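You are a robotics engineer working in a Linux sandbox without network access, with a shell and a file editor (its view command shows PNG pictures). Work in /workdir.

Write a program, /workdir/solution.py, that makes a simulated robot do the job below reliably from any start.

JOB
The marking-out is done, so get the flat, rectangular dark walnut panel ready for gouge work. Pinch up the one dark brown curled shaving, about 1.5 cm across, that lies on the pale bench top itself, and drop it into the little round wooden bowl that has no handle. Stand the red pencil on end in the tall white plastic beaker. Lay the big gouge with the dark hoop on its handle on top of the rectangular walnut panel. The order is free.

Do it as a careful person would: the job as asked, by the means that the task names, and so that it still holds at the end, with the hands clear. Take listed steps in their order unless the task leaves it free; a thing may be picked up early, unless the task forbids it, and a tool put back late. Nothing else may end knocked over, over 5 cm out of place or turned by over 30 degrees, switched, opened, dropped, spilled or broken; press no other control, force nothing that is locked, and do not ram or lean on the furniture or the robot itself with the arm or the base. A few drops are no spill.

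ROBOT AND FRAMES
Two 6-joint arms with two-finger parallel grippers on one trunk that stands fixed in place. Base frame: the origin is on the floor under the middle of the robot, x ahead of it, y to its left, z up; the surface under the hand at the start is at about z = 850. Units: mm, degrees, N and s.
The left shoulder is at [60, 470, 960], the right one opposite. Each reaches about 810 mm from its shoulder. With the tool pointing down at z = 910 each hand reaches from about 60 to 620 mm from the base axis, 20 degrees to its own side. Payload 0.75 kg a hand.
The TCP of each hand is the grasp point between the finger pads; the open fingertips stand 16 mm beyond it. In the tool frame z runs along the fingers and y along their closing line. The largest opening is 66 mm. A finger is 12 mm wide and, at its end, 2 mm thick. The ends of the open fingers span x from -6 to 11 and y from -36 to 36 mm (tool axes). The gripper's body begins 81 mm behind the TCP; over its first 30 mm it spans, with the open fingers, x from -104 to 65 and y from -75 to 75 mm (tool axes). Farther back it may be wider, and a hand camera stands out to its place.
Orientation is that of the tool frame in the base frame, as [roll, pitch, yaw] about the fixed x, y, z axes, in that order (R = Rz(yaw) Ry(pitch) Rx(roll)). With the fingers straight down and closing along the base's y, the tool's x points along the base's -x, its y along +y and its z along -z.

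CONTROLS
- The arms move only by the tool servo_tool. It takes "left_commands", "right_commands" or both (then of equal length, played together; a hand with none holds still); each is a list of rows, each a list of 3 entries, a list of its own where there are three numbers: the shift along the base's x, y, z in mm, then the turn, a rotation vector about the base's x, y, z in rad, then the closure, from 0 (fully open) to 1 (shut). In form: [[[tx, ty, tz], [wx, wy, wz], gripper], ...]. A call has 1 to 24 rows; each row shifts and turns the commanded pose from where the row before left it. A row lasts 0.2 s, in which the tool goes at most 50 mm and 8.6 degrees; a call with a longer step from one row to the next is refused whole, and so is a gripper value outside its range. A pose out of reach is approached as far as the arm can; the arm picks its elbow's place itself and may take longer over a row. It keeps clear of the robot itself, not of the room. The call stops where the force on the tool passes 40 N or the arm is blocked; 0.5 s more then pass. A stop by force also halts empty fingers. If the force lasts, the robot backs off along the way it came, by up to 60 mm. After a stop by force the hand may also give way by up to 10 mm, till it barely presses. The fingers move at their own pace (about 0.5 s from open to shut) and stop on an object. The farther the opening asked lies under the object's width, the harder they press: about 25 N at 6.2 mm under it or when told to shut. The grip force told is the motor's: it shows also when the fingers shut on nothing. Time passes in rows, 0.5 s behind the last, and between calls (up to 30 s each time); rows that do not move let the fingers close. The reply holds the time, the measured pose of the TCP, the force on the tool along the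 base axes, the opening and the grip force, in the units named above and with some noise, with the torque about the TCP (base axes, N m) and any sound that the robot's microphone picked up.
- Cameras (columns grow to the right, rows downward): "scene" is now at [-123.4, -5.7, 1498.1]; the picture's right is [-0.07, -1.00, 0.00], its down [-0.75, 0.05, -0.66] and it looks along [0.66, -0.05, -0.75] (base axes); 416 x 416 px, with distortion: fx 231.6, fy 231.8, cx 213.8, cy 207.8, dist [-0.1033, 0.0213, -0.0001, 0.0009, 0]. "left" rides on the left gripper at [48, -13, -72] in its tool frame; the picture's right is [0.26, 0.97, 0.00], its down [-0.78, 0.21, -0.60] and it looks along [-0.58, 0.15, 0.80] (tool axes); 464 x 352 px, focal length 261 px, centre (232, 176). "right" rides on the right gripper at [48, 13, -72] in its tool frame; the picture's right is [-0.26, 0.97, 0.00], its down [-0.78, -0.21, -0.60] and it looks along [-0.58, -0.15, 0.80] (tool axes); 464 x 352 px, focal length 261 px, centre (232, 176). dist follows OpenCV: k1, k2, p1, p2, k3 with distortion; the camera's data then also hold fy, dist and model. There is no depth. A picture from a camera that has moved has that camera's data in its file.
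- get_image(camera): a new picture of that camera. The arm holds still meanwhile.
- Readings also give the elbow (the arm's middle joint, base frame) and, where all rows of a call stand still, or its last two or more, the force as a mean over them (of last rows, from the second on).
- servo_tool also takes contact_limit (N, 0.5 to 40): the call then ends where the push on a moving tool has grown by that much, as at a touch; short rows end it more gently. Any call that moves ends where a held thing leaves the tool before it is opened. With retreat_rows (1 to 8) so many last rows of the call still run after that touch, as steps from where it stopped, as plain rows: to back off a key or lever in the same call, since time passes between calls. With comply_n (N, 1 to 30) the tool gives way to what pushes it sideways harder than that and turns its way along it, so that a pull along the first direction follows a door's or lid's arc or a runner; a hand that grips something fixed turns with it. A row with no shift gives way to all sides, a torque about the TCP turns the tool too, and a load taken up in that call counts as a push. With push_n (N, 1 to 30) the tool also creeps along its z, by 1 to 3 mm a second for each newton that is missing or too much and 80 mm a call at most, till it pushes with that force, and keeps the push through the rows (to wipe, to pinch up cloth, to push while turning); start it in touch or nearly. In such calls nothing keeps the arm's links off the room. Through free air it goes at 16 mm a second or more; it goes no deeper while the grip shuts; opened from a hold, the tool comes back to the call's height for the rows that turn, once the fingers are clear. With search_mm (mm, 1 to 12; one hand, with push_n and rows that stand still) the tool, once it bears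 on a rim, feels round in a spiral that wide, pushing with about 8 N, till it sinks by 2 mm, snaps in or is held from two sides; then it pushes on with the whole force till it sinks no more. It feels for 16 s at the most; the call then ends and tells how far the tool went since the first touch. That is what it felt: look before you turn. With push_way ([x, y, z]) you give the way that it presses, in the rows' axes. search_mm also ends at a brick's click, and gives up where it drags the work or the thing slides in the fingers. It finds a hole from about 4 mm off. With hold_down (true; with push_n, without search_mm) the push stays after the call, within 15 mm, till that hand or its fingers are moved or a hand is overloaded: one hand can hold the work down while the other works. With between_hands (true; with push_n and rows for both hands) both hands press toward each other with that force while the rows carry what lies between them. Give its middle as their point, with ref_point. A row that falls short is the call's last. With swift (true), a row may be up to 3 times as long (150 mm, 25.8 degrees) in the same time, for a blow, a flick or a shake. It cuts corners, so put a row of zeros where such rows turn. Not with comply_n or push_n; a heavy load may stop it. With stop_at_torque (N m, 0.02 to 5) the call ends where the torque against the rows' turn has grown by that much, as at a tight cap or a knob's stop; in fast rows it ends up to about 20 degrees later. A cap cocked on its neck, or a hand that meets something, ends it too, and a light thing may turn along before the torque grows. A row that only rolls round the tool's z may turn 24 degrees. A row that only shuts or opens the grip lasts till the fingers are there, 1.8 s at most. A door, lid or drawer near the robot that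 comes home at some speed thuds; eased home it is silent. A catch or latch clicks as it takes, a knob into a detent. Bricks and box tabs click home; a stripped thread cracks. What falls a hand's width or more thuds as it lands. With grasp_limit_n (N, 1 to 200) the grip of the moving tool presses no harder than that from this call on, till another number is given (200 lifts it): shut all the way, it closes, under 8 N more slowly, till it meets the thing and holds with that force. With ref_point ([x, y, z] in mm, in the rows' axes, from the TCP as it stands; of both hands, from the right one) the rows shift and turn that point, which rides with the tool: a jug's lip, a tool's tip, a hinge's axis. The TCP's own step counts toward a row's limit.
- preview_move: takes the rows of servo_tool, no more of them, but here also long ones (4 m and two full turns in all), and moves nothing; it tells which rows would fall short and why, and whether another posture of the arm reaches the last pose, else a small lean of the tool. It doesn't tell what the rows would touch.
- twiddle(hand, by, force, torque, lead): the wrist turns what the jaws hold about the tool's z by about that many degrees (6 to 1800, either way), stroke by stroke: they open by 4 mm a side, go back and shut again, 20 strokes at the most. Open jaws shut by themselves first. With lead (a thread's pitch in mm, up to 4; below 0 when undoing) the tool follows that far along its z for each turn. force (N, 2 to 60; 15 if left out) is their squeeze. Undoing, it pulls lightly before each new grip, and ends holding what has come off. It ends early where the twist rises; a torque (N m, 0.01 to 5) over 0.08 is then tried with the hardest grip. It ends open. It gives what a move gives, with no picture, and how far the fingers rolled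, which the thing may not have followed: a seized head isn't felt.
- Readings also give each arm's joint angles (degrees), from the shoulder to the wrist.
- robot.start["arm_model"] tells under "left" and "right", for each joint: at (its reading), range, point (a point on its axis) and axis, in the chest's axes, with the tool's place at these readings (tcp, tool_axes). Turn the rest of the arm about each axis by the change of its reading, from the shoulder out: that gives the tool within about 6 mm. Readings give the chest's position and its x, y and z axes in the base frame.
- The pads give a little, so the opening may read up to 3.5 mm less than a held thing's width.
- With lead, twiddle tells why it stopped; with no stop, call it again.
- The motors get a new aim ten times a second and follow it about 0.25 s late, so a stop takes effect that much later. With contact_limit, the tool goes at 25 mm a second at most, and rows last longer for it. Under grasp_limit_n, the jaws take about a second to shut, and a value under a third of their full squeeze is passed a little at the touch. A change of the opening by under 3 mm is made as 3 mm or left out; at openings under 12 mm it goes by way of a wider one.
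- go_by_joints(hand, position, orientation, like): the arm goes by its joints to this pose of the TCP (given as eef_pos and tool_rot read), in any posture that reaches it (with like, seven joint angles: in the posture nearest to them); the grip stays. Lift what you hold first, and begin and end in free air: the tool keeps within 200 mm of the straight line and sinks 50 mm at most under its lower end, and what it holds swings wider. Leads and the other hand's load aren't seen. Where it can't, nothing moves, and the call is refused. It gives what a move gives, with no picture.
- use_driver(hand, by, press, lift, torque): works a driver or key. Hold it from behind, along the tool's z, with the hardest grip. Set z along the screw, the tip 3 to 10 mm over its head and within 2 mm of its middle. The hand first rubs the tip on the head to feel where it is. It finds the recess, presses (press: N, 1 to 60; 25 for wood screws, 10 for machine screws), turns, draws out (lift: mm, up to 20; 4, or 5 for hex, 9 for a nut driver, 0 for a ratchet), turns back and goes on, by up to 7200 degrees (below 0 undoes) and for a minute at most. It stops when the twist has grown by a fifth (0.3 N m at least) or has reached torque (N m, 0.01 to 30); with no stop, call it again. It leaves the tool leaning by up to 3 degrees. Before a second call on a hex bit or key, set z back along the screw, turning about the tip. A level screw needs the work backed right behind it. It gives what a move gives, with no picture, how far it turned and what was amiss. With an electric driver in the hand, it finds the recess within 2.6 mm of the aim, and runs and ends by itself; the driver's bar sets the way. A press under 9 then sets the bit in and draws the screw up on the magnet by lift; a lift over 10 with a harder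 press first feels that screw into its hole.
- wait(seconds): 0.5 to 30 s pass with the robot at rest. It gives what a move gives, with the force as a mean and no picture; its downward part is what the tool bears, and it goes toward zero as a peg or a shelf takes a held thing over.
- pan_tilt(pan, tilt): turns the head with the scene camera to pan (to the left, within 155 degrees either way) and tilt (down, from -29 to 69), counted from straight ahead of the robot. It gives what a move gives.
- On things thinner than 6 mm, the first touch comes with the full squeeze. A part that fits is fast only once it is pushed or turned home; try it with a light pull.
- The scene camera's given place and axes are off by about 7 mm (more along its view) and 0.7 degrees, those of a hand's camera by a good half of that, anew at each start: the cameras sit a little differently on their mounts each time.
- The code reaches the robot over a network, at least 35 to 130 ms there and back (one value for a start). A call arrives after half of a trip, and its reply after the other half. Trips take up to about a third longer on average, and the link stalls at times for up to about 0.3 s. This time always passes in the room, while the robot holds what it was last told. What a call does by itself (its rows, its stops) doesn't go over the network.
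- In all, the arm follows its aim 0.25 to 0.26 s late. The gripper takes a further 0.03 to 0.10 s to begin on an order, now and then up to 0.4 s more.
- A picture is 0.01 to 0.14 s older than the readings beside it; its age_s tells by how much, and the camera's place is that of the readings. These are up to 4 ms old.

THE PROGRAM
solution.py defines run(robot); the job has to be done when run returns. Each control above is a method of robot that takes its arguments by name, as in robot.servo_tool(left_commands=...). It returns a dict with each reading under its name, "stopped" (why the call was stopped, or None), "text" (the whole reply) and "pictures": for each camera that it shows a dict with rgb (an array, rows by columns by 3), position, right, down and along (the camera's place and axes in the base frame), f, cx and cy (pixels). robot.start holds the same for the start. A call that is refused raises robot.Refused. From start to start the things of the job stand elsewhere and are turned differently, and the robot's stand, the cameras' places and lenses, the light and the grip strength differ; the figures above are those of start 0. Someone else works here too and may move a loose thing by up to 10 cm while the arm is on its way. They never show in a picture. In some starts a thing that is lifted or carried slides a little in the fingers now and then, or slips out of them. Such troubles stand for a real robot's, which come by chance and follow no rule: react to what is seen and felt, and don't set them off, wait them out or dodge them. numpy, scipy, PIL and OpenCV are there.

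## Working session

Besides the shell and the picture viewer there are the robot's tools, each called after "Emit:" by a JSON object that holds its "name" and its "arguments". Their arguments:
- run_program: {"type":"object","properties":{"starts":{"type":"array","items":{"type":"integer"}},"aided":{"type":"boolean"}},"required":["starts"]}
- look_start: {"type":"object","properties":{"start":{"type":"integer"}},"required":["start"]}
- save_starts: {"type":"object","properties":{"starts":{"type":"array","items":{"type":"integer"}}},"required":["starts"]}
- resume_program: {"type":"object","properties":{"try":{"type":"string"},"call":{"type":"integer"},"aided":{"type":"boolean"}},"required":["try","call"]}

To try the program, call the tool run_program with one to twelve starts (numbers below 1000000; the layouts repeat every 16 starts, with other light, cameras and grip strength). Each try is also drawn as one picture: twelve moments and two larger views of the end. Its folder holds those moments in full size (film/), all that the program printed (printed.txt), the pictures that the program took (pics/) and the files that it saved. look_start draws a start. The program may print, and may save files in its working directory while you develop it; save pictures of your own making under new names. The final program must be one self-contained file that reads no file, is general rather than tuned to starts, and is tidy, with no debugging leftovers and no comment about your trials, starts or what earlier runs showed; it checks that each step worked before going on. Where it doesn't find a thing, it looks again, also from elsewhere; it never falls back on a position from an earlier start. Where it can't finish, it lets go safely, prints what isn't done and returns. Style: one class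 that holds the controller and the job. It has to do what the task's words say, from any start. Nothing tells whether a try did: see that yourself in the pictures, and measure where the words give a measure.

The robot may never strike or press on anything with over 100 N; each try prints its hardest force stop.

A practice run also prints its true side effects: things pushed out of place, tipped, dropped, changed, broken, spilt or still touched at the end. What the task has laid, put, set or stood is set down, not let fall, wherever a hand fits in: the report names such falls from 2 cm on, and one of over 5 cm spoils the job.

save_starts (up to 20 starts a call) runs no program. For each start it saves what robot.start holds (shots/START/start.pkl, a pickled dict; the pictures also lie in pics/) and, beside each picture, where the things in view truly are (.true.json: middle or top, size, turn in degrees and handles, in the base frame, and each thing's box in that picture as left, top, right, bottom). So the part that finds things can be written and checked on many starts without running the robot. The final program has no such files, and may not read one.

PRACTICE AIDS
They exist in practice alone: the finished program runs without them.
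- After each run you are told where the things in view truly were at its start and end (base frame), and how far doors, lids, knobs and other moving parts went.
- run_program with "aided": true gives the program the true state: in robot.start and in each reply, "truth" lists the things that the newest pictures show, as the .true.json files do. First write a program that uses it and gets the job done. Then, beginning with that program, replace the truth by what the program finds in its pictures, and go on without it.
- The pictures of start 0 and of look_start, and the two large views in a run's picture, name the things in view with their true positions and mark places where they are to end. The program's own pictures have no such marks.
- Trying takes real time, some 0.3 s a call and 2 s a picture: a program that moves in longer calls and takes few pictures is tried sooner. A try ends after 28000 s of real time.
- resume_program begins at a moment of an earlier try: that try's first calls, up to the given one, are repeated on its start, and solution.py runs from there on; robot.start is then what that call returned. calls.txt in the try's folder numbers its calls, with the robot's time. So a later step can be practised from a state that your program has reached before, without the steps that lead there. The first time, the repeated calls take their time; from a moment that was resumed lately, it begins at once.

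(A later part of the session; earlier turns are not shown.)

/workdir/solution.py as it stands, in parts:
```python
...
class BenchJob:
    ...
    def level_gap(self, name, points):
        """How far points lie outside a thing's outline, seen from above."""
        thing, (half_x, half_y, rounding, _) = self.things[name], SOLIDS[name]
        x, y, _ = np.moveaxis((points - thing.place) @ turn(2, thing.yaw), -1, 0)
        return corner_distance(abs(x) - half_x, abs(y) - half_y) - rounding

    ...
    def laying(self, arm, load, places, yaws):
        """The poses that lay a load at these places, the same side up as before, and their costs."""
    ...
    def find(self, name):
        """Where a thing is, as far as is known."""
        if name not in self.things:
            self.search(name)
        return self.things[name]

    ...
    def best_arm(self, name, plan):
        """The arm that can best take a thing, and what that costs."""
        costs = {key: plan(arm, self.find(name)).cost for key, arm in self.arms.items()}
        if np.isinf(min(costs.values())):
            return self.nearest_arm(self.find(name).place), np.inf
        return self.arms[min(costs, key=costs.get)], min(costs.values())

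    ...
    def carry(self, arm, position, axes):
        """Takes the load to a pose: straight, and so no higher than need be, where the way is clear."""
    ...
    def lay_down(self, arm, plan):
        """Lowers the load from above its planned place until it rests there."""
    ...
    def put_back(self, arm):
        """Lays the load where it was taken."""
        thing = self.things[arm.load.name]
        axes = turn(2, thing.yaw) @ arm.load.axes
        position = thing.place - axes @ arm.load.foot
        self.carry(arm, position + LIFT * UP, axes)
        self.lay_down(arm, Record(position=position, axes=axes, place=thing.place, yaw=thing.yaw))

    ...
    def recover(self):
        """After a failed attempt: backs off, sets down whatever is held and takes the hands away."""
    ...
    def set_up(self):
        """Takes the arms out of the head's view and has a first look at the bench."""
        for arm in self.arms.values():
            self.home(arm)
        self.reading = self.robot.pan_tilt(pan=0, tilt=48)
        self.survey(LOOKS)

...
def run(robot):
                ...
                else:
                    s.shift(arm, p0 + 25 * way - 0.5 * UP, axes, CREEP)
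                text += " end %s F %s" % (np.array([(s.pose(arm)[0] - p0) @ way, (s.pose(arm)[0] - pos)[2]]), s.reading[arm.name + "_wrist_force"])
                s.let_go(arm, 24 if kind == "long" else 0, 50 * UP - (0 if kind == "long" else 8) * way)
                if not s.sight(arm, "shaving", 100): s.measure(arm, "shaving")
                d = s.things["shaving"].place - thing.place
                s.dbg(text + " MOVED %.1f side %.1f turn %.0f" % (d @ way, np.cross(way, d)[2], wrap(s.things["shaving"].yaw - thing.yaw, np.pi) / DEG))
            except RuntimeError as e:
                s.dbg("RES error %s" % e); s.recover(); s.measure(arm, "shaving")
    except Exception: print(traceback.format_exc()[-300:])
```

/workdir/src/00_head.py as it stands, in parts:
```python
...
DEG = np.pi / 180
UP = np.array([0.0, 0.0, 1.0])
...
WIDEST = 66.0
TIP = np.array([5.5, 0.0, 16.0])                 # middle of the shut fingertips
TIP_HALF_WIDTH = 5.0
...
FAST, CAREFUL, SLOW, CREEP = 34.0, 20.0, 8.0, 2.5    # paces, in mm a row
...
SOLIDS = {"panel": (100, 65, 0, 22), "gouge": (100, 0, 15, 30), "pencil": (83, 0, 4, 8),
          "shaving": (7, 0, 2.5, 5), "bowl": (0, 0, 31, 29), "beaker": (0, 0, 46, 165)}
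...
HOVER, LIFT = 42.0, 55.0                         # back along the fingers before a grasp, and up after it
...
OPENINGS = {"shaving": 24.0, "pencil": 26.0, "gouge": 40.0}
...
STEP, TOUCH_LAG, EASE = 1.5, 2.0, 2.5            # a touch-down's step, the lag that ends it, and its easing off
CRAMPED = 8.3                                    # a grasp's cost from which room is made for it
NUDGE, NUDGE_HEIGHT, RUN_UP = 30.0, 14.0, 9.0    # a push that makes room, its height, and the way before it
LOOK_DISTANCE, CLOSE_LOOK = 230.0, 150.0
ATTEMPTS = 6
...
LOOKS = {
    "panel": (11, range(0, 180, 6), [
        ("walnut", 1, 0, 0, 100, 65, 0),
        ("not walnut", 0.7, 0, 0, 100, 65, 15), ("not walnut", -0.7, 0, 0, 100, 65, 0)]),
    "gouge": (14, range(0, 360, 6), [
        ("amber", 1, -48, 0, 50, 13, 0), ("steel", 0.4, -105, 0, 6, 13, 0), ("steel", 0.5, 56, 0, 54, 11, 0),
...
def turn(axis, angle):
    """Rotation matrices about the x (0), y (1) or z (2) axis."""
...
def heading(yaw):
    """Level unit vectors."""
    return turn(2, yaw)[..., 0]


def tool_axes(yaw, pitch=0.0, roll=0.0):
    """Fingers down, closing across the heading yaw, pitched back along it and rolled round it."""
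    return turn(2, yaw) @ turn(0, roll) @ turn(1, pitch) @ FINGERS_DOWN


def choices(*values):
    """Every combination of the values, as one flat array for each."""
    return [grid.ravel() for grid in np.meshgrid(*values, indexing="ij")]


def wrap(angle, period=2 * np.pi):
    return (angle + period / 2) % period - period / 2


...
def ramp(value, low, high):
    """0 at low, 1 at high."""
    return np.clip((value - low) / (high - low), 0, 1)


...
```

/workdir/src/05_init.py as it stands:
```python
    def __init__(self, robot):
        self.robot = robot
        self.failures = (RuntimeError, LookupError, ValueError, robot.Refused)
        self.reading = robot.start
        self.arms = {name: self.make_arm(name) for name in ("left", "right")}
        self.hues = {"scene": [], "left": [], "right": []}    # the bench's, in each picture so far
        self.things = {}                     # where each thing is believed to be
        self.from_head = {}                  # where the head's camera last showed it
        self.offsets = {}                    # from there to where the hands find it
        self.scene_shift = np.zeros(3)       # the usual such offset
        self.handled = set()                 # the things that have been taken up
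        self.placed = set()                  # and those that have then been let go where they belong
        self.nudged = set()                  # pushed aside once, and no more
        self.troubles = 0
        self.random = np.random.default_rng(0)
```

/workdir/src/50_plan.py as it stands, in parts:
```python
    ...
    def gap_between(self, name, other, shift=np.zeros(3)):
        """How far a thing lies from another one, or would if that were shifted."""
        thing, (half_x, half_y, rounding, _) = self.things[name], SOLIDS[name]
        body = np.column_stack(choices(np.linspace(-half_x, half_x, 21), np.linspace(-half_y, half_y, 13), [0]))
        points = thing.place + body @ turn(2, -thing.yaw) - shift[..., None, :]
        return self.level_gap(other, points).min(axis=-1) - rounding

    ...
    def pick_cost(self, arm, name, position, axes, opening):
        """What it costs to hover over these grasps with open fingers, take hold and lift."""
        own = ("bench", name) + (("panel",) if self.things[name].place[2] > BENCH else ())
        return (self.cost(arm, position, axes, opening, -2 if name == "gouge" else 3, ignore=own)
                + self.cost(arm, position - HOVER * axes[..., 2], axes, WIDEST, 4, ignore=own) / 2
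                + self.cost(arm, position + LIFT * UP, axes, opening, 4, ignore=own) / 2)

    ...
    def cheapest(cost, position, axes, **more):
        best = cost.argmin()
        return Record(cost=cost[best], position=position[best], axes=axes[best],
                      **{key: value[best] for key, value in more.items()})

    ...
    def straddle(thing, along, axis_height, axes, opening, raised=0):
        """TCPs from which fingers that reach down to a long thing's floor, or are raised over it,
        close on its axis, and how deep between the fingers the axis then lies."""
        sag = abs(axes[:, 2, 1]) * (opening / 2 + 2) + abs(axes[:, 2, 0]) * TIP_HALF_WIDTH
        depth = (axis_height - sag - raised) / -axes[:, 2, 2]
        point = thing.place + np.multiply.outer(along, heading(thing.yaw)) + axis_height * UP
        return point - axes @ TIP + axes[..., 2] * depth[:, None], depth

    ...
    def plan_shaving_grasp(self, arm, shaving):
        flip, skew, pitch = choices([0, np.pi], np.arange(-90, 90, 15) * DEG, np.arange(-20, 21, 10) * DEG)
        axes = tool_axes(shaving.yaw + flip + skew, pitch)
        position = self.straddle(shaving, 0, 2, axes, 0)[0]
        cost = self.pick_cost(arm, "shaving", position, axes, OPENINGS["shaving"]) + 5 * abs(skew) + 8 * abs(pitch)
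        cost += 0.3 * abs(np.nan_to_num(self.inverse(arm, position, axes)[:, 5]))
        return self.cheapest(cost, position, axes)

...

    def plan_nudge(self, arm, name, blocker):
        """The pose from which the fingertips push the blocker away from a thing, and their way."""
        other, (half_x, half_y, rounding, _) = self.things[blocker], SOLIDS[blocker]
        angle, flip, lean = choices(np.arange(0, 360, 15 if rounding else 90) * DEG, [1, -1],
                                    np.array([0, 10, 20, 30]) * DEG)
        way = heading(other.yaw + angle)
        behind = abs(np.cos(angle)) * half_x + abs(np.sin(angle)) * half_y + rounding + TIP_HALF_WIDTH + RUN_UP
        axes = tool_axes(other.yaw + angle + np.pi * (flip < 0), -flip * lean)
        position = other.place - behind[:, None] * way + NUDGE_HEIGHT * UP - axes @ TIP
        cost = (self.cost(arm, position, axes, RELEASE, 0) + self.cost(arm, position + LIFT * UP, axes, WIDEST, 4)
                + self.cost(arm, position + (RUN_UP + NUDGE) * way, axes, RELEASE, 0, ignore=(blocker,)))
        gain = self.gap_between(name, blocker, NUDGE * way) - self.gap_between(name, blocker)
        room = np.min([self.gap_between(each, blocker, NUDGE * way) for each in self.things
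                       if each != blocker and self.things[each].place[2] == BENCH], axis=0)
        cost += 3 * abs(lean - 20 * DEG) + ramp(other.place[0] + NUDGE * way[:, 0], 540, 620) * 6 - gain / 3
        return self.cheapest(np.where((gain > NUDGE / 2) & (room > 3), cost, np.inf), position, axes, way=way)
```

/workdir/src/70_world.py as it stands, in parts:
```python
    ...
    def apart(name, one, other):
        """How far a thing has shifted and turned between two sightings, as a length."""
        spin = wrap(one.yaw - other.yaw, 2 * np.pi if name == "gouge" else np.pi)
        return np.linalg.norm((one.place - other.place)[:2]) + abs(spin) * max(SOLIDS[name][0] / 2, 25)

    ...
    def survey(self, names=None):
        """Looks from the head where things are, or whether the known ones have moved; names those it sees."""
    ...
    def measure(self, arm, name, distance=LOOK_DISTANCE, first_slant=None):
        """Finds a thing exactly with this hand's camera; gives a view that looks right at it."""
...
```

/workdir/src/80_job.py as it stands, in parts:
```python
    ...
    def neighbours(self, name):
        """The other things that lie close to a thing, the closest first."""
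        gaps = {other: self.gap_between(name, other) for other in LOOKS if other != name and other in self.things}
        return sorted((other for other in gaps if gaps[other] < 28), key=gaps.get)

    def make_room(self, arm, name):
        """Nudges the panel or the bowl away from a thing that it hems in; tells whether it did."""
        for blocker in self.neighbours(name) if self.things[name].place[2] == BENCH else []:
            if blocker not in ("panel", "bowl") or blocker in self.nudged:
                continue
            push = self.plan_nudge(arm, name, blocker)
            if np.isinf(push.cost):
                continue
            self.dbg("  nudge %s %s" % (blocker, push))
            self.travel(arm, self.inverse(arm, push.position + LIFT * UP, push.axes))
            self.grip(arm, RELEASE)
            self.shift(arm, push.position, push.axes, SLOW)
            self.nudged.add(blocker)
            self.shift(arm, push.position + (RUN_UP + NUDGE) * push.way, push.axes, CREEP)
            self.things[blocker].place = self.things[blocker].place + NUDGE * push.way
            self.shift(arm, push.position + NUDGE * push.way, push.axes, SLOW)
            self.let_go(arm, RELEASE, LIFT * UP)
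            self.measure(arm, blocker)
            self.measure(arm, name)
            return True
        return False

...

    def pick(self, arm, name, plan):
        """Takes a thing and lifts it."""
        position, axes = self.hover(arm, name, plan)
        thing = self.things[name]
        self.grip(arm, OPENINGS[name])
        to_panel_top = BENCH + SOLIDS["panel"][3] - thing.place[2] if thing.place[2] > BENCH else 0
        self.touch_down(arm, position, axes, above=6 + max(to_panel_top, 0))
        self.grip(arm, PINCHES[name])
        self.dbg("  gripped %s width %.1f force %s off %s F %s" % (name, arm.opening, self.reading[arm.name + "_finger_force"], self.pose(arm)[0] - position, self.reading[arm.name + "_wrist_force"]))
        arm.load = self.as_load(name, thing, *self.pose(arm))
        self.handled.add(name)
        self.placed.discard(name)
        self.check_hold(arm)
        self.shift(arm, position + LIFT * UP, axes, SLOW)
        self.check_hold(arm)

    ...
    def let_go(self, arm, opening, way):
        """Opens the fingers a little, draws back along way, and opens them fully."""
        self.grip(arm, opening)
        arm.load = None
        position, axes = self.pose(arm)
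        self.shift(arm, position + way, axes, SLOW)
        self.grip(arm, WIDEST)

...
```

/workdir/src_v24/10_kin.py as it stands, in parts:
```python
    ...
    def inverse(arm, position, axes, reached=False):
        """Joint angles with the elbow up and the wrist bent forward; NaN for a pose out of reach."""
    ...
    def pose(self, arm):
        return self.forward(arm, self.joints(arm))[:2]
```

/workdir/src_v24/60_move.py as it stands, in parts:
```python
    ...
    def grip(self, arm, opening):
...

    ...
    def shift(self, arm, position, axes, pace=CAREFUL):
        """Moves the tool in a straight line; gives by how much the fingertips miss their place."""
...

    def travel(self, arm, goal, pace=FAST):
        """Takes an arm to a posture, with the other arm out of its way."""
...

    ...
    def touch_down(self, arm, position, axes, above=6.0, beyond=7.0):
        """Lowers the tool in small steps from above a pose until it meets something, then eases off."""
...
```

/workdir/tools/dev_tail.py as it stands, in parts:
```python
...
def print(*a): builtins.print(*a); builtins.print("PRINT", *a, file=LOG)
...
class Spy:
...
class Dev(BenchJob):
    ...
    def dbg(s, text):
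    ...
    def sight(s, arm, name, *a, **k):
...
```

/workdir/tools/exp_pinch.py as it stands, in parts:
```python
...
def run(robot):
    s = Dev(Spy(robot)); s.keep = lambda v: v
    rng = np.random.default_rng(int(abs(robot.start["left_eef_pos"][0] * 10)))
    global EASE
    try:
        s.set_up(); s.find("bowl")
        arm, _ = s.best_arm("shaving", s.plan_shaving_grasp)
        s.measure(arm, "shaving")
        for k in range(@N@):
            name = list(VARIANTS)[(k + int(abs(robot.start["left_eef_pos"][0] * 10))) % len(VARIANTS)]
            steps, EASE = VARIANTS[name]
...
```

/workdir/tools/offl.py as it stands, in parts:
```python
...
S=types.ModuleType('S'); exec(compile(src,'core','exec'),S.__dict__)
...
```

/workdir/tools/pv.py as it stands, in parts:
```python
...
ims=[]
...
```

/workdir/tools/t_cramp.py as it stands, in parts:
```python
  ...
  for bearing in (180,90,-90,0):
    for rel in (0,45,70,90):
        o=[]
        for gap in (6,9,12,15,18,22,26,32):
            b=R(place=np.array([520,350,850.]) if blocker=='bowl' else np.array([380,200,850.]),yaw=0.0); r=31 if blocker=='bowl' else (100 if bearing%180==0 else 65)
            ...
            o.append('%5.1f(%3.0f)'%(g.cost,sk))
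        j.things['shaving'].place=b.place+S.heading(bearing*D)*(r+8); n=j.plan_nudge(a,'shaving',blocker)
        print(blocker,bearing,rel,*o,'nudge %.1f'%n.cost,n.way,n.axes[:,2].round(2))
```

```bash
cd /workdir && python - <<'EOF'
def sub(p,a,b):
    s=open(p).read(); assert s.count(a)==1,(p,a,s.count(a)); open(p,'w').write(s.replace(a,b))
P='src/50_plan.py'
s=open(P).read(); i=s.index('    def plan_nudge(')
open(P,'w').write(s[:i]+'''    def plan_raking(self, arm, name):
        """The pose with the shut fingertips behind a hemmed-in thing, and their way into the open."""
        thing = self.things[name]
        side, askew, flip, lean, slack = choices([1, -1], np.arange(-45, 46, 15) * DEG, [1, -1],
                                                 np.array([15, 25, 32]) * DEG, [0.5, 1.5, 2.5])
        angle = thing.yaw + side * np.pi / 2 + askew
        way, axes = heading(angle), tool_axes(angle + flip * np.pi / 2, 0, flip * lean)
        behind = SOLIDS[name][2] + slack + TIP_HALF_WIDTH * abs(np.sin(askew))
        position, own = thing.place - behind[:, None] * way + UP - axes @ TIP, ("bench", name)
        cost = (self.cost(arm, position, axes, 0, -5, ignore=own) * 4
                + self.cost(arm, position - HOVER * axes[..., 2], axes, WIDEST, 3, ignore=own)
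                + self.cost(arm, position + RAKE * way, axes, 0, 3, ignore=own))
        room = np.min([self.gap_between(name, other, -RAKE * way) for other in self.things if other != name], axis=0)
        cost += np.where(room > 15, 3 * abs(askew) - slack + 10 * ramp(room, 35, 15), np.inf)
        return self.cheapest(cost, position, axes, way=way)

''')
sub(P,'''        flip, skew, pitch = choices([0, np.pi], np.arange(-90, 90, 15) * DEG, np.arange(-20, 21, 10) * DEG)
        axes = tool_axes(shaving.yaw + flip + skew, pitch)
        position = self.straddle(shaving, 0, 2, axes, 0)[0]
        cost = self.pick_cost(arm, "shaving", position, axes, OPENINGS["shaving"]) + 5 * abs(skew) + 8 * abs(pitch)
''','''        flip, skew, pitch, along = choices([0, np.pi], np.arange(-90, 90, 15) * DEG,
                                           np.arange(-20, 21, 10) * DEG, [0, -3, 3])
        axes = tool_axes(shaving.yaw + flip + skew, pitch)
        position = self.straddle(shaving, along, 2, axes, 0)[0]
        cost = self.pick_cost(arm, "shaving", position, axes, OPENINGS["shaving"])
        cost += 5 * abs(skew) + 6 * skew ** 2 + 8 * abs(pitch) + abs(along)
''')
sub('src/00_head.py','''CRAMPED = 8.3                                    # a grasp's cost from which room is made for it
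NUDGE, NUDGE_HEIGHT, RUN_UP = 30.0, 14.0, 9.0    # a push that makes room, its height, and the way before it
''','''CRAMPED, RAKE = 8.3, 30.0                        # from this cost of its grasp, a thing is drawn so far aside
''')
sub('src/05_init.py','''        self.nudged = set()                  # pushed aside once, and no more
''','')
J='src/80_job.py'
s=open(J).read(); i=s.index('    def make_room('); k=s.index('    def pick(')
open(J,'w').write(s[:i]+'''    def rake(self, arm, name, stroke):
        """Draws a thing along the bench with the shut fingertips."""
        self.grip(arm, 0)
        self.touch_down(arm, stroke.position, stroke.axes)
        self.shift(arm, self.pose(arm)[0] + RAKE * stroke.way - UP / 2, stroke.axes, CREEP)
        self.things[name].place = self.things[name].place + RAKE * stroke.way
        self.from_head.pop(name, None)
        self.let_go(arm, 0, LIFT * UP - 8 * stroke.way)

    def hover(self, arm, name, pose):
        """Stops short of a pose and tells whether the thing and all others lie as they were expected.
        If so, the pose is set by the thing's exact place."""
        planned = dict(self.things)
        self.travel(arm, self.inverse(arm, pose.position - HOVER * pose.axes[:, 2], pose.axes))
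        self.survey([other for other in LOOKS if other != name and other in self.things])
        if not self.sight(arm, name, 20, least_seen=0.25) or self.apart(name, self.things[name], planned[name]) > 14:
            self.measure(arm, name)
            return False
        spin = turn(2, wrap(self.things[name].yaw - planned[name].yaw, np.pi))
        pose.position = self.things[name].place + spin @ (pose.position - planned[name].place)
        pose.axes = spin @ pose.axes
        return all(self.things[other] is planned[other] for other in planned if other != name)

    def approach(self, arm, name, plan):
        """Hovers over a thing, raked into the open if need be; gives the grasp."""
        for tried in range(7):
            for other in self.neighbours(name):
                if self.things[other].by_hand != arm.name:
                    self.measure(arm, other)
            grasp = plan(arm, self.things[name])
            self.dbg("  grasp cost %.1f near %s" % (grasp.cost, self.neighbours(name)))
            hemmed_in = name != "gouge" and grasp.cost > CRAMPED and self.neighbours(name) and tried < 3
            stroke = hemmed_in and self.plan_raking(arm, name)
            if stroke and np.isfinite(stroke.cost):
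                if self.hover(arm, name, stroke):
                    self.dbg("  nudge %s cost %.1f way %s gaps %s" % (name, stroke.cost, stroke.way, [self.gap_between(name, o) for o in self.neighbours(name)]))
                    self.rake(arm, name, stroke)
                    self.measure(arm, name)
            elif np.isinf(grasp.cost):
                raise RuntimeError("the %s hand cannot take the %s" % (arm.name, name))
            elif self.hover(arm, name, grasp):
                return grasp
        raise RuntimeError("the %s is never where it was seen" % name)

'''+s[k:])
sub(J,'''        position, axes = self.hover(arm, name, plan)
        thing = self.things[name]
''','''        grasp = self.approach(arm, name, plan)
        thing, position, axes = self.things[name], grasp.position, grasp.axes
''')
s=open('tools/t_cramp.py').read()
s=s.replace("""j.things['shaving'].place=b.place+S.heading(bearing*D)*(r+8); n=j.plan_nudge(a,'shaving',blocker)
        print(blocker,bearing,rel,*o,'nudge %.1f'%n.cost,n.way,n.axes[:,2].round(2))""","""for gap in (3,5,8,12):
            j.things['shaving'].place=b.place+S.heading(bearing*D)*(r+gap); n=j.plan_raking(a,'shaving'); o.append('R%.0f'%n.cost)
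        print(blocker,bearing,rel,*o,n.way,n.axes[:,2].round(2))""").replace("(6,9,12,15,18,22,26,32)","(9,12,15,18,22,26,32)").replace("for rel in (0,45,70,90)","for rel in (0,45,90)")
open('tools/t_cramp.py','w').write(s)
EOF
python tools/t_cramp.py
```

```text
[-0.3  0.  -0.9]
bowl 180 0   3.9(  0)   3.2(  0)   2.6(  0)   2.1(  0)   1.6(  0)   1.1(  0)   0.5(  0) Rinf Rinf R17 R11 [-0.7 -0.7  0. ] [ 0.4  0.4 -0.8]
bowl 180 45  11.5(-45)   9.3(-30)   7.9(-15)   6.7(-15)   5.6(  0)   4.2(  0)   2.4(  0) Rinf R17 R12 R6 [-0.9  0.5  0. ] [ 0.2 -0.1 -1. ]
bowl 180 90  26.6(-90)  21.9(-75)  18.0(-60)  16.8(-60)   8.7( 15)   5.0( 15)   3.1(  0) R14 R11 R8 R4 [-1.  0.  0.] [ 0.3 -0.  -1. ]
bowl 90 0  11.1( 15)   8.1( 15)   7.6( 15)   7.6( 15)   7.6( 15)   7.6( 15)   7.4( 30) Rinf Rinf R18 R12 [-0.7  0.7  0. ] [ 0.3 -0.3 -0.9]
bowl 90 45  12.8(-30)  10.6(-30)   7.9(-15)   6.9(-15)   5.4(  0)   4.1(  0)   2.8(  0) Rinf R21 R17 R11 [0. 1. 0.] [-0.  -0.5 -0.8]
bowl 90 90   inf(-90)  23.2(-75)  18.0(-60)  16.8(-45)   8.5(-15)   5.5( 15)   4.1(  0) R16 R13 R9 R6 [0. 1. 0.] [-0.  -0.5 -0.8]
bowl -90 0  11.2(-15)   8.2(-15)   7.5(-15)   7.4(-15)   7.4(-15)   7.4(-15)   7.3(-30) Rinf Rinf R18 R12 [-0.7 -0.7  0. ] [ 0.4  0.4 -0.8]
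bowl -90 45   inf(-90)  18.3(-60)  17.6(-60)  17.5(-60)  17.5(-60)   6.3(-15)   3.1(  0) Rinf R15 R11 R5 [-0.7 -0.7  0. ] [ 0.4  0.4 -0.8]
bowl -90 90   inf(-90)  23.3( 75)  18.0( 60)  16.8( 60)   8.5( 15)   6.3( 15)   3.9(  0) R15 R12 R8 R5 [-0.3 -1.   0. ] [ 0.1  0.5 -0.8]
bowl 0 0   7.2(  0)   4.2(  0)   3.5(  0)   3.0(  0)   2.4(  0)   2.4(  0)   2.4(  0) Rinf Rinf Rinf Rinf [0.7 0.7 0. ] [-0.2 -0.2 -1. ]
bowl 0 45   inf(-90)  11.8(-45)  11.2(-45)  10.6(-45)   8.4(-30)   5.3(-15)   3.4(  0) Rinf Rinf Rinf Rinf [0. 1. 0.] [-0.  -0.3 -1. ]
bowl 0 90   inf(-90)  26.8(-90)  26.2(-90)  24.2( 75)  20.8( 75)  15.3(-45)   9.0(-30) Rinf Rinf Rinf Rinf [-0.7  0.7  0. ] [ 0.2 -0.2 -1. ]
panel 180 0   7.6(  0)   4.6(  0)   3.6(  0)   2.8(  0)   2.0(  0)   1.4(  0)   0.7(  0) Rinf Rinf R20 R13 [-0.7 -0.7  0. ] [ 0.4  0.4 -0.8]
panel 180 45  15.5(-45)  12.2(-45)  10.0(-30)   7.7(-15)   4.9(  0)   3.6(  0)   2.2(  0) Rinf R23 R13 R8 [-1.  0.  0.] [ 0.5 -0.  -0.8]
panel 180 90   inf(-90)  27.3(-90)  22.6(-75)  17.8(-60)   8.9( 30)   4.7(  0)   2.6(  0) R12 R9 R5 R2 [-1.  0.  0.] [ 0.5 -0.  -0.8]
panel 90 0   7.6(  0)   4.6(  0)   3.5(  0)   2.8(  0)   2.0(  0)   1.3(  0)   0.8(  0) Rinf Rinf R20 R13 [0.7 0.7 0. ] [-0.4 -0.4 -0.8]
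panel 90 45  15.4(-45)  12.2(-45)  10.1(-30)   7.8(-15)   4.4(  0)   3.1(  0)   1.8(  0) Rinf R18 R13 R7 [0.3 1.  0. ] [-0.1 -0.5 -0.8]
panel 90 90   inf(-90)  27.2(-90)  22.6( 75)  17.8( 60)   8.8(-30)   4.7(  0)   2.6(  0) R12 R9 R5 R2 [0. 1. 0.] [ 0.  -0.5 -0.8]
panel -90 0   7.2(  0)   4.2(  0)   3.1(  0)   2.4(  0)   1.6(  0)   0.9(  0)   0.4(  0) Rinf Rinf R20 R13 [-0.7 -0.7  0. ] [ 0.4  0.4 -0.8]
panel -90 45  15.1(-45)  11.8(-45)   9.8(-30)   7.8(-15)   5.8(-15)   4.1(  0)   2.4(  0) Rinf R18 R13 R7 [-0.3 -1.   0. ] [ 0.1  0.5 -0.8]
panel -90 90   inf(-90)  26.9(-90)  22.4(-75)  17.8( 60)   9.3( 30)   4.8(  0)   2.7(  0) R12 R9 R5 R2 [ 0. -1.  0.] [-0.   0.4 -0.9]
panel 0 0   inf(-90)   7.7(  0)   4.7(  0)   3.8(  0)   2.8(  0)   2.1(  0)   1.6(  0) Rinf Rinf Rinf R17 [0.7 0.7 0. ] [-0.2 -0.2 -1. ]
panel 0 45   inf(-90)  15.5(-45)  12.2(-30)   9.0(-30)   5.1(  0)   3.6(  0)   2.3(  0) Rinf Rinf R19 R15 [ 0.7 -0.7  0. ] [-0.2  0.2 -1. ]
panel 0 90   inf(-90)   inf(-90)  27.3(-90)  21.6(-75)   9.6(-30)   4.9(  0)   5.0(-15) Rinf Rinf Rinf R14 [0.7 0.7 0. ] [-0.2 -0.2 -1. ]
```

```bash
cd /workdir && python - <<'EOF'
P='src/50_plan.py'
s=open(P).read(); i=s.index('    def plan_raking(')
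open(P,'w').write(s[:i]+'''    def plan_raking(self, arm, name):
        """The pose with the shut fingertips behind a hemmed-in thing, and their way into the open."""
        thing, (half, _, radius, _) = self.things[name], SOLIDS[name]
        angle, flip, lean, pitch, slack = choices(
            np.arange(0, 360, 15) * DEG, [1, -1], np.array([0, 15, 25, 32]) * DEG, np.array([0, -12, 12]) * DEG,
            [0.5, 1.5, 2.5])
        way, lengthwise = heading(thing.yaw + angle), abs(np.cos(angle))
        axes = tool_axes(thing.yaw + angle + flip * np.pi / 2, pitch, flip * lean)
        behind = radius + slack + min(half, 8) * lengthwise
        position, own = thing.place - behind[:, None] * way + UP - axes @ TIP, ("bench", name)
        cost = (self.cost(arm, position, axes, 0, -5, ignore=own) * 4
                + self.cost(arm, position - HOVER * axes[..., 2], axes, WIDEST, 3, ignore=own)
                + self.cost(arm, position + RAKE * way, axes, 0, 0, ignore=own))
        cost += half * lengthwise ** 2 + 15 * abs(pitch) - slack
        gaps = [self.gap_between(name, other, -RAKE * way) for other in self.things if other != name]
        cost += 10 * ramp(np.min(gaps, axis=0), 35, 10)
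        return self.cheapest(np.where(np.min(gaps, axis=0) > 10, cost, np.inf), position, axes, way=way)

''')
EOF
time python tools/t_cramp.py | cut -c1-15,80-
```

```text
[-0.3  0.  -0.9
bowl 180 0   3.0.5(  0) R24 R21 R16 R11 [-0.5 -0.9  0. ] [ 0.3  0.5 -0.8]
bowl 180 45  11 2.4(  0) R25 R16 R11 R6 [-0.9  0.5  0. ] [ 0.2 -0.1 -1. ]
bowl 180 90  26 3.1(  0) R13 R11 R8 R4 [-1.  0.  0.] [ 0.3 -0.  -1. ]
bowl 90 0  11.1.4( 30) R26 R21 R17 R12 [-1.   0.3  0. ] [ 0.2 -0.3 -0.9]
bowl 90 45  12.2.8(  0) R32 R21 R15 R10 [0.5 0.9 0. ] [ 0.1 -0.3 -0.9]
bowl 90 90   in4.1(  0) R15 R12 R8 R5 [0. 1. 0.] [-0.  -0.5 -0.8]
bowl -90 0  11.7.3(-30) R24 R21 R17 R12 [-1.  -0.3  0. ] [ 0.5  0.3 -0.8]
bowl -90 45   i 3.1(  0) R27 R14 R10 R5 [-0.7 -0.7  0. ] [ 0.4  0.4 -0.8]
bowl -90 90   i 3.9(  0) R14 R11 R7 R4 [-0. -1.  0.] [ 0.   0.4 -0.9]
bowl 0 0   7.2(4(  0) Rinf Rinf R25 R17 [-0. -1.  0.] [ 0.  0. -1.]
bowl 0 45   inf.4(  0) Rinf Rinf Rinf R15 [ 0.3 -1.   0. ] [ 0.  0. -1.]
bowl 0 90   inf.0(-30) Rinf Rinf R29 R20 [ 0.3 -1.   0. ] [ 0.  0. -1.]
panel 180 0   7 0.7(  0) Rinf Rinf R20 R14 [-0.5 -0.9  0. ] [ 0.3  0.5 -0.8]
panel 180 45  1  2.2(  0) Rinf R20 R14 R8 [-0.9  0.5  0. ] [ 0.2 -0.1 -1. ]
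panel 180 90     2.6(  0) R12 R9 R5 R2 [-1.  0.  0.] [ 0.5 -0.  -0.8]
panel 90 0   7.0.8(  0) Rinf Rinf R20 R14 [0.9 0.5 0. ] [-0.5 -0.3 -0.8]
panel 90 45  15 1.8(  0) Rinf R17 R12 R7 [0.5 0.9 0. ] [-0.3 -0.5 -0.8]
panel 90 90   i 2.6(  0) R12 R9 R5 R2 [0. 1. 0.] [-0.  -0.5 -0.8]
panel -90 0   7 0.4(  0) Rinf Rinf R20 R14 [-0.9 -0.5  0. ] [ 0.5  0.3 -0.8]
panel -90 45  1  2.4(  0) Rinf R17 R12 R7 [-0.5 -0.9  0. ] [ 0.3  0.5 -0.8]
panel -90 90     2.7(  0) R12 R9 R5 R2 [-0. -1.  0.] [ 0.   0.4 -0.9]
panel 0 0   inf.6(  0) Rinf Rinf R22 R17 [0.5 0.9 0. ] [-0.2 -0.4 -0.9]
panel 0 45   in2.3(  0) Rinf Rinf R17 R11 [ 0.9 -0.5  0. ] [ 0.  0. -1.]
panel 0 90   in5.0(-15) Rinf Rinf R13 R9 [ 1.  -0.3  0. ] [ 0.  0. -1.]
real	0m7.452s
user	0m6.660s
sys	0m0.710s
```

```bash
cd /workdir && cat > tools/exp_tight.py <<'EOF'

def run(robot):
    s = Dev(Spy(robot)); rng = np.random.default_rng(int(abs(robot.start["left_eef_pos"][0] * 10)))
    try:
        s.set_up(); s.find("bowl")
        for name, plan, n in (("shaving", s.plan_shaving_grasp, 5), ("pencil", s.plan_middle_grasp, 2)):
          arm, _ = s.best_arm(name, plan)
          if name == "pencil": arm = s.arms["left"]
          s.measure(arm, name)
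          for k in range(n + 1):
            try:
                s.dbg("== exp_%s %d" % (name, k))
                s.pick(arm, name, plan); s.dbg("RES picked")
                if k == n: s.put_back(arm); break
                blocker = "panel" if name == "pencil" or k % 2 else "bowl"
                s.measure(arm, blocker) if s.things[blocker].by_hand != arm.name else 0
                b = s.things[blocker]; gap = rng.uniform(0.5, 9) + SOLIDS[name][2]
                for _ in range(200):
                    rel = rng.integers(4) * np.pi / 2 if blocker == "panel" else rng.uniform(0, 7)
                    out = heading(b.yaw + rel); r = 31 if blocker == "bowl" else abs(np.cos(rel)) * 100 + abs(np.sin(rel)) * 65
                    place = b.place + out * (r + 36) + (heading(b.yaw + rel + np.pi / 2) * rng.uniform(-40, 40) if blocker == "panel" else 0)
                    yaws = b.yaw + rel + np.pi / 2 + np.array([0, np.pi]) + (rng.normal() * 0.4 if name == "shaving" else 0)
                    cost, position, axes = s.laying(arm, arm.load, np.array([place, place]), yaws)
                    ang = b.yaw + rel; pa = np.array([tool_axes(ang + f * np.pi / 2, 0, f * 20 * DEG) for f in (1, -1)])
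                    pp = place + 9 * out + UP - pa @ TIP
                    c2 = s.cost(arm, pp, pa, 0, 0, ignore=("bench", name)) + s.cost(arm, pp + 50 * UP, pa, 66, 0, ignore=("bench", name))
                    line = place + np.linspace(-1, 1, 9)[:, None] * SOLIDS[name][0] * heading(yaws[0])
                    if np.isfinite(cost.min() + c2.min()) and s.gaps(line, (name, blocker)).min() > 30 and line[:, 0].min() > 250: break
                else: s.dbg("RES no place"); s.put_back(arm); continue
                p = s.cheapest(cost, position, axes, yaw=yaws); p.place = place
                s.carry(arm, p.position + LIFT * UP, p.axes); s.lay_down(arm, p); s.measure(arm, name)
                d = s.level_gap(blocker, s.things[name].place) - gap
                st = s.cheapest(c2, pp, pa); st.position = st.position + s.things[name].place - place
                s.travel(arm, s.inverse(arm, st.position - HOVER * st.axes[:, 2], st.axes)); s.grip(arm, 0); s.touch_down(arm, st.position, st.axes)
                s.shift(arm, s.pose(arm)[0] - out * (d + 9 - 2 - SOLIDS[name][2]) - UP / 2, st.axes, CREEP); s.let_go(arm, 0, 45 * UP + 20 * out)
                s.things[name].place = s.things[name].place - out * d
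                s.measure(arm, name)
                s.dbg("RES set %s beside %s: surface gap %.1f out %s" % (name, blocker, s.gap_between(name, blocker), out))
            except RuntimeError as e:
                s.dbg("RES error %s" % e); s.recover(); s.measure(arm, name)
          s.recover()
    except Exception: print(traceback.format_exc()[-500:])
    pickle.dump(dict(views=s.saved, start=robot.start), open("log.pkl", "wb"))
EOF
cat src/[0-8]*.py tools/dev_tail.py tools/exp_tight.py > solution.py; python -m py_compile solution.py
```

```text
(no output)
```

Emit:
{"name": "run_program", "arguments": {"starts": [9,4]}}

```text
start 9: the program ran to its end; ended at 1406 s after 668 calls; force stops 1, the hardest at 46 N; side effects: pencil is still touched; picture: runs/030_start9/film.png
truly, at the start (base frame, mm): small wooden bowl middle [512.0, 346.0, 864.0], turned 52.0 degrees; pencil middle [278.0, -82.0, 854.0], turned -113.0 degrees; white plastic beaker middle [434.0, -345.0, 933.0], turned -113.0 degrees; hooped carving gouge middle [532.0, -95.0, 863.0], turned -89.0 degrees; walnut panel middle [420.0, 2.0, 861.0], turned 91.0 degrees; one-hand bar clamp middle [631.0, -315.0, 789.0], turned 10.0 degrees
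truly, at the end (base frame, mm): pencil middle [295.0, 4.0, 935.0], turned -96.0 degrees; white plastic beaker middle [373.0, -276.0, 933.0], turned -113.0 degrees; hooped carving gouge middle [532.0, -95.0, 863.0], turned -89.0 degrees; walnut panel middle [420.0, 2.0, 861.0], turned 91.0 degrees; one-hand bar clamp middle [631.0, -315.0, 789.0], turned 10.0 degrees; clamp release lever middle [564.0, -327.0, 779.0], turned to -0.0 degrees (shut 0.0, open 18.0); sliding clamp jaw middle [596.0, -321.0, 770.0], slid to -0.5 (shut -88.0, open 85.0)
truly, parts that move: clamp release lever turns from 0 (shut) to 18 (open) degrees: -0 at the start, -0 to -0 on the way, -0 at the end; vice handle turns from 0 (shut) to 6300 (open) degrees: 3734 at the start, 3734 to 3734 on the way, 3734 at the end; vice jaw slides from 0 (shut) to 70 (open) mm: 41.5 at the start, 41.5 to 41.5 on the way, 41.5 at the end; sliding clamp jaw slides from -88 (shut) to 85 (open) mm: -0.5 at the start, -0.5 to -0.5 on the way, -0.5 at the end; clamp trigger turns from 0 (shut) to 18 (open) degrees: -0 at the start, -0 to -0 on the way, -0 at the end
^^^
  File "solution.py", line 923, in glide
    short = self.command(arm, np.column_stack([np.interp(due, along, q) for q in path.T]))
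  File "solution.py", line 906, in command
    self.send(arm, rows)
    ~~~~~~~~~^^^^^^^^^^^
  File "solution.py", line 887, in send
    raise RuntimeError(stopped)
RuntimeError: stopped in row 12 (left hand): the force on the tool passed its limit at 46 N (the readings are from after the stop) (hand on the other arm); the commanded pose is now the measured one

start 4: the program ran to its end; ended at 365 s after 205 calls; force stops 0; side effects: none; picture: runs/030_start4/film.png
truly, at the start (base frame, mm): small wooden bowl middle [548.0, 317.0, 864.0], turned 45.0 degrees; pencil middle [347.0, -69.0, 854.0], turned 3.0 degrees; white plastic beaker middle [495.0, -273.0, 933.0], turned 151.0 degrees; hooped carving gouge middle [553.0, 107.0, 863.0], turned 86.0 degrees; walnut panel middle [367.0, 134.0, 861.0], turned -1.0 degrees
truly, at the end (base frame, mm): curled shaving middle [349.0, 207.0, 853.0], turned 175.0 degrees; small wooden bowl middle [549.0, 316.0, 864.0], turned 45.0 degrees; pencil middle [347.0, -69.0, 854.0], turned 3.0 degrees; white plastic beaker middle [495.0, -273.0, 933.0], turned 151.0 degrees; hooped carving gouge middle [553.0, 107.0, 863.0], turned 86.0 degrees; walnut panel middle [367.0, 134.0, 861.0], turned -1.0 degrees
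e))
RuntimeError: the left hand cannot see the shaving

During handling of the above exception, another exception occurred:

Traceback (most recent call last):
  File "solution.py", line 1515, in run
    s.dbg("RES error %s" % e); s.recover(); s.measure(arm, name)
                                            ~~~~~~~~~^^^^^^^^^^^
  File "solution.py", line 1124, in measure
    raise RuntimeError("the %s hand cannot see the %s" % (arm.name, name))
RuntimeError: the left hand cannot see the shaving
```

```bash
cd /workdir && grep -h 'RES\|nudge\|STOP\|grasp cost [i1-9][n0-9]' runs/030_*/log.txt | cut -c1-150
```

```text
[34 p10 t62] RES picked
[76 p13 t134] RES set shaving beside bowl: surface gap 4.9 out [-0.8  0.6  0. ]
[76 p13 t134]   grasp cost 17.6 near ['bowl']
[79 p15 t138]   nudge shaving cost 5.6 way [-0.6  0.8  0. ] gaps [(6.50)]
[111 p18 t189] RES picked
[175 p31 t309] RES error the left hand cannot see the shaving
    s.dbg("RES error %s" % e); s.recover(); s.measure(arm, name)
[35 p11 t63] RES picked
[74 p14 t125] RES set shaving beside bowl: surface gap 8.8 out [-0.6 -0.8  0. ]
[74 p14 t125]   grasp cost 21.4 near ['bowl']
[77 p16 t130]   nudge shaving cost 2.6 way [-0.7 -0.8  0. ] gaps [(9.49)]
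[108 p19 t181] RES picked
[211 p57 t448] RES error the left hand cannot see the panel
[252 p61 t519] RES picked
[290 p63 t584] RES set shaving beside bowl: surface gap 8.2 out [-1.  -0.1  0. ]
[290 p63 t584]   grasp cost 20.3 near ['bowl']
[293 p65 t588]   nudge shaving cost 3.4 way [-1.  -0.3  0. ] gaps [(9.19)]
[327 p68 t650] RES picked
[426 p102 t903] RES error the left hand cannot see the panel
[468 p106 t976] RES picked
[505 p108 t1036] RES set shaving beside bowl: surface gap 10.3 out [-0.8  0.5  0. ]
[522 p110 t1070] RES picked
[566 p114 t1142] RES picked
[665 p148 t1393] RES error the left hand cannot see the panel
   STOP {'left_eef_pos': [290.5, -18.1, 950.7], 'left_wrist_force': [10.4, -17.5, 1.1], 'left_width': 5.4, 'left_finger_force': 31.8, 'right_eef_pos':
```

```bash
cd /workdir && grep -v 'shift miss\|  head\|  step' runs/030_start4/log.txt | cut -c1-130 | sed -n 26,48p; python tools/pv.py 030_start4 1 3 20 21 22 23 24 25
```

```text
[90 p15 t153]   eased 0.0 F [-4.1, 0.9, 2.0] xy [0.3 0.9]
[96 p16 t166]   hand shaving (place=([494.4, 352.3, 850. ]), yaw=(-2.37), fit=(1.0))
[96 p16 t166]   grasp cost 1.3 near []
[99 p18 t170]   hand shaving (place=([494.7, 352.8, 850. ]), yaw=(-2.37), fit=(1.0))
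[109 p18 t184]   eased -0.0 F [-2.4, 0.1, 4.0] xy [-0.7 -1. ]
[110 p18 t186]   gripped shaving width 3.8 force 5.5 off [-0.9 -0.8 -0.3] F [1.7, 0.7, 5.5]
[111 p18 t189] RES picked
[128 p18 t222]   eased -0.0 F [-0.8, 1.3, 3.0] xy [-0.1 -0.4]
[133 p19 t229]   hand shaving (place=([353.9, 230.9, 850. ]), yaw=(3.07), fit=(1.0))
[146 p19 t252]   eased -0.1 F [-4.1, 1.9, 4.0] xy [0.6 1.7]
[153 p20 t267]   hand shaving False
[155 p21 t272]   hand shaving False
[157 p22 t275]   hand shaving (place=([352.4, 201.3, 850. ]), yaw=(3.07), fit=(1.0))
[159 p23 t278]   hand shaving False
[161 p24 t280]   hand shaving False
[163 p25 t282]   hand shaving (place=([351.9, 201.1, 850. ]), yaw=(3.10), fit=(1.0))
[165 p26 t288]   hand shaving False
[167 p27 t293]   hand shaving False
[169 p28 t296]   hand shaving (place=([352.4, 201.4, 850. ]), yaw=(3.07), fit=(0.81))
[171 p29 t300]   hand shaving False
[173 p30 t305]   hand shaving False
[175 p31 t309]   hand shaving (place=([352.3, 201.6, 850. ]), yaw=(3.12), fit=(0.86))
[175 p31 t309] RES error the left hand cannot see the shaving
```

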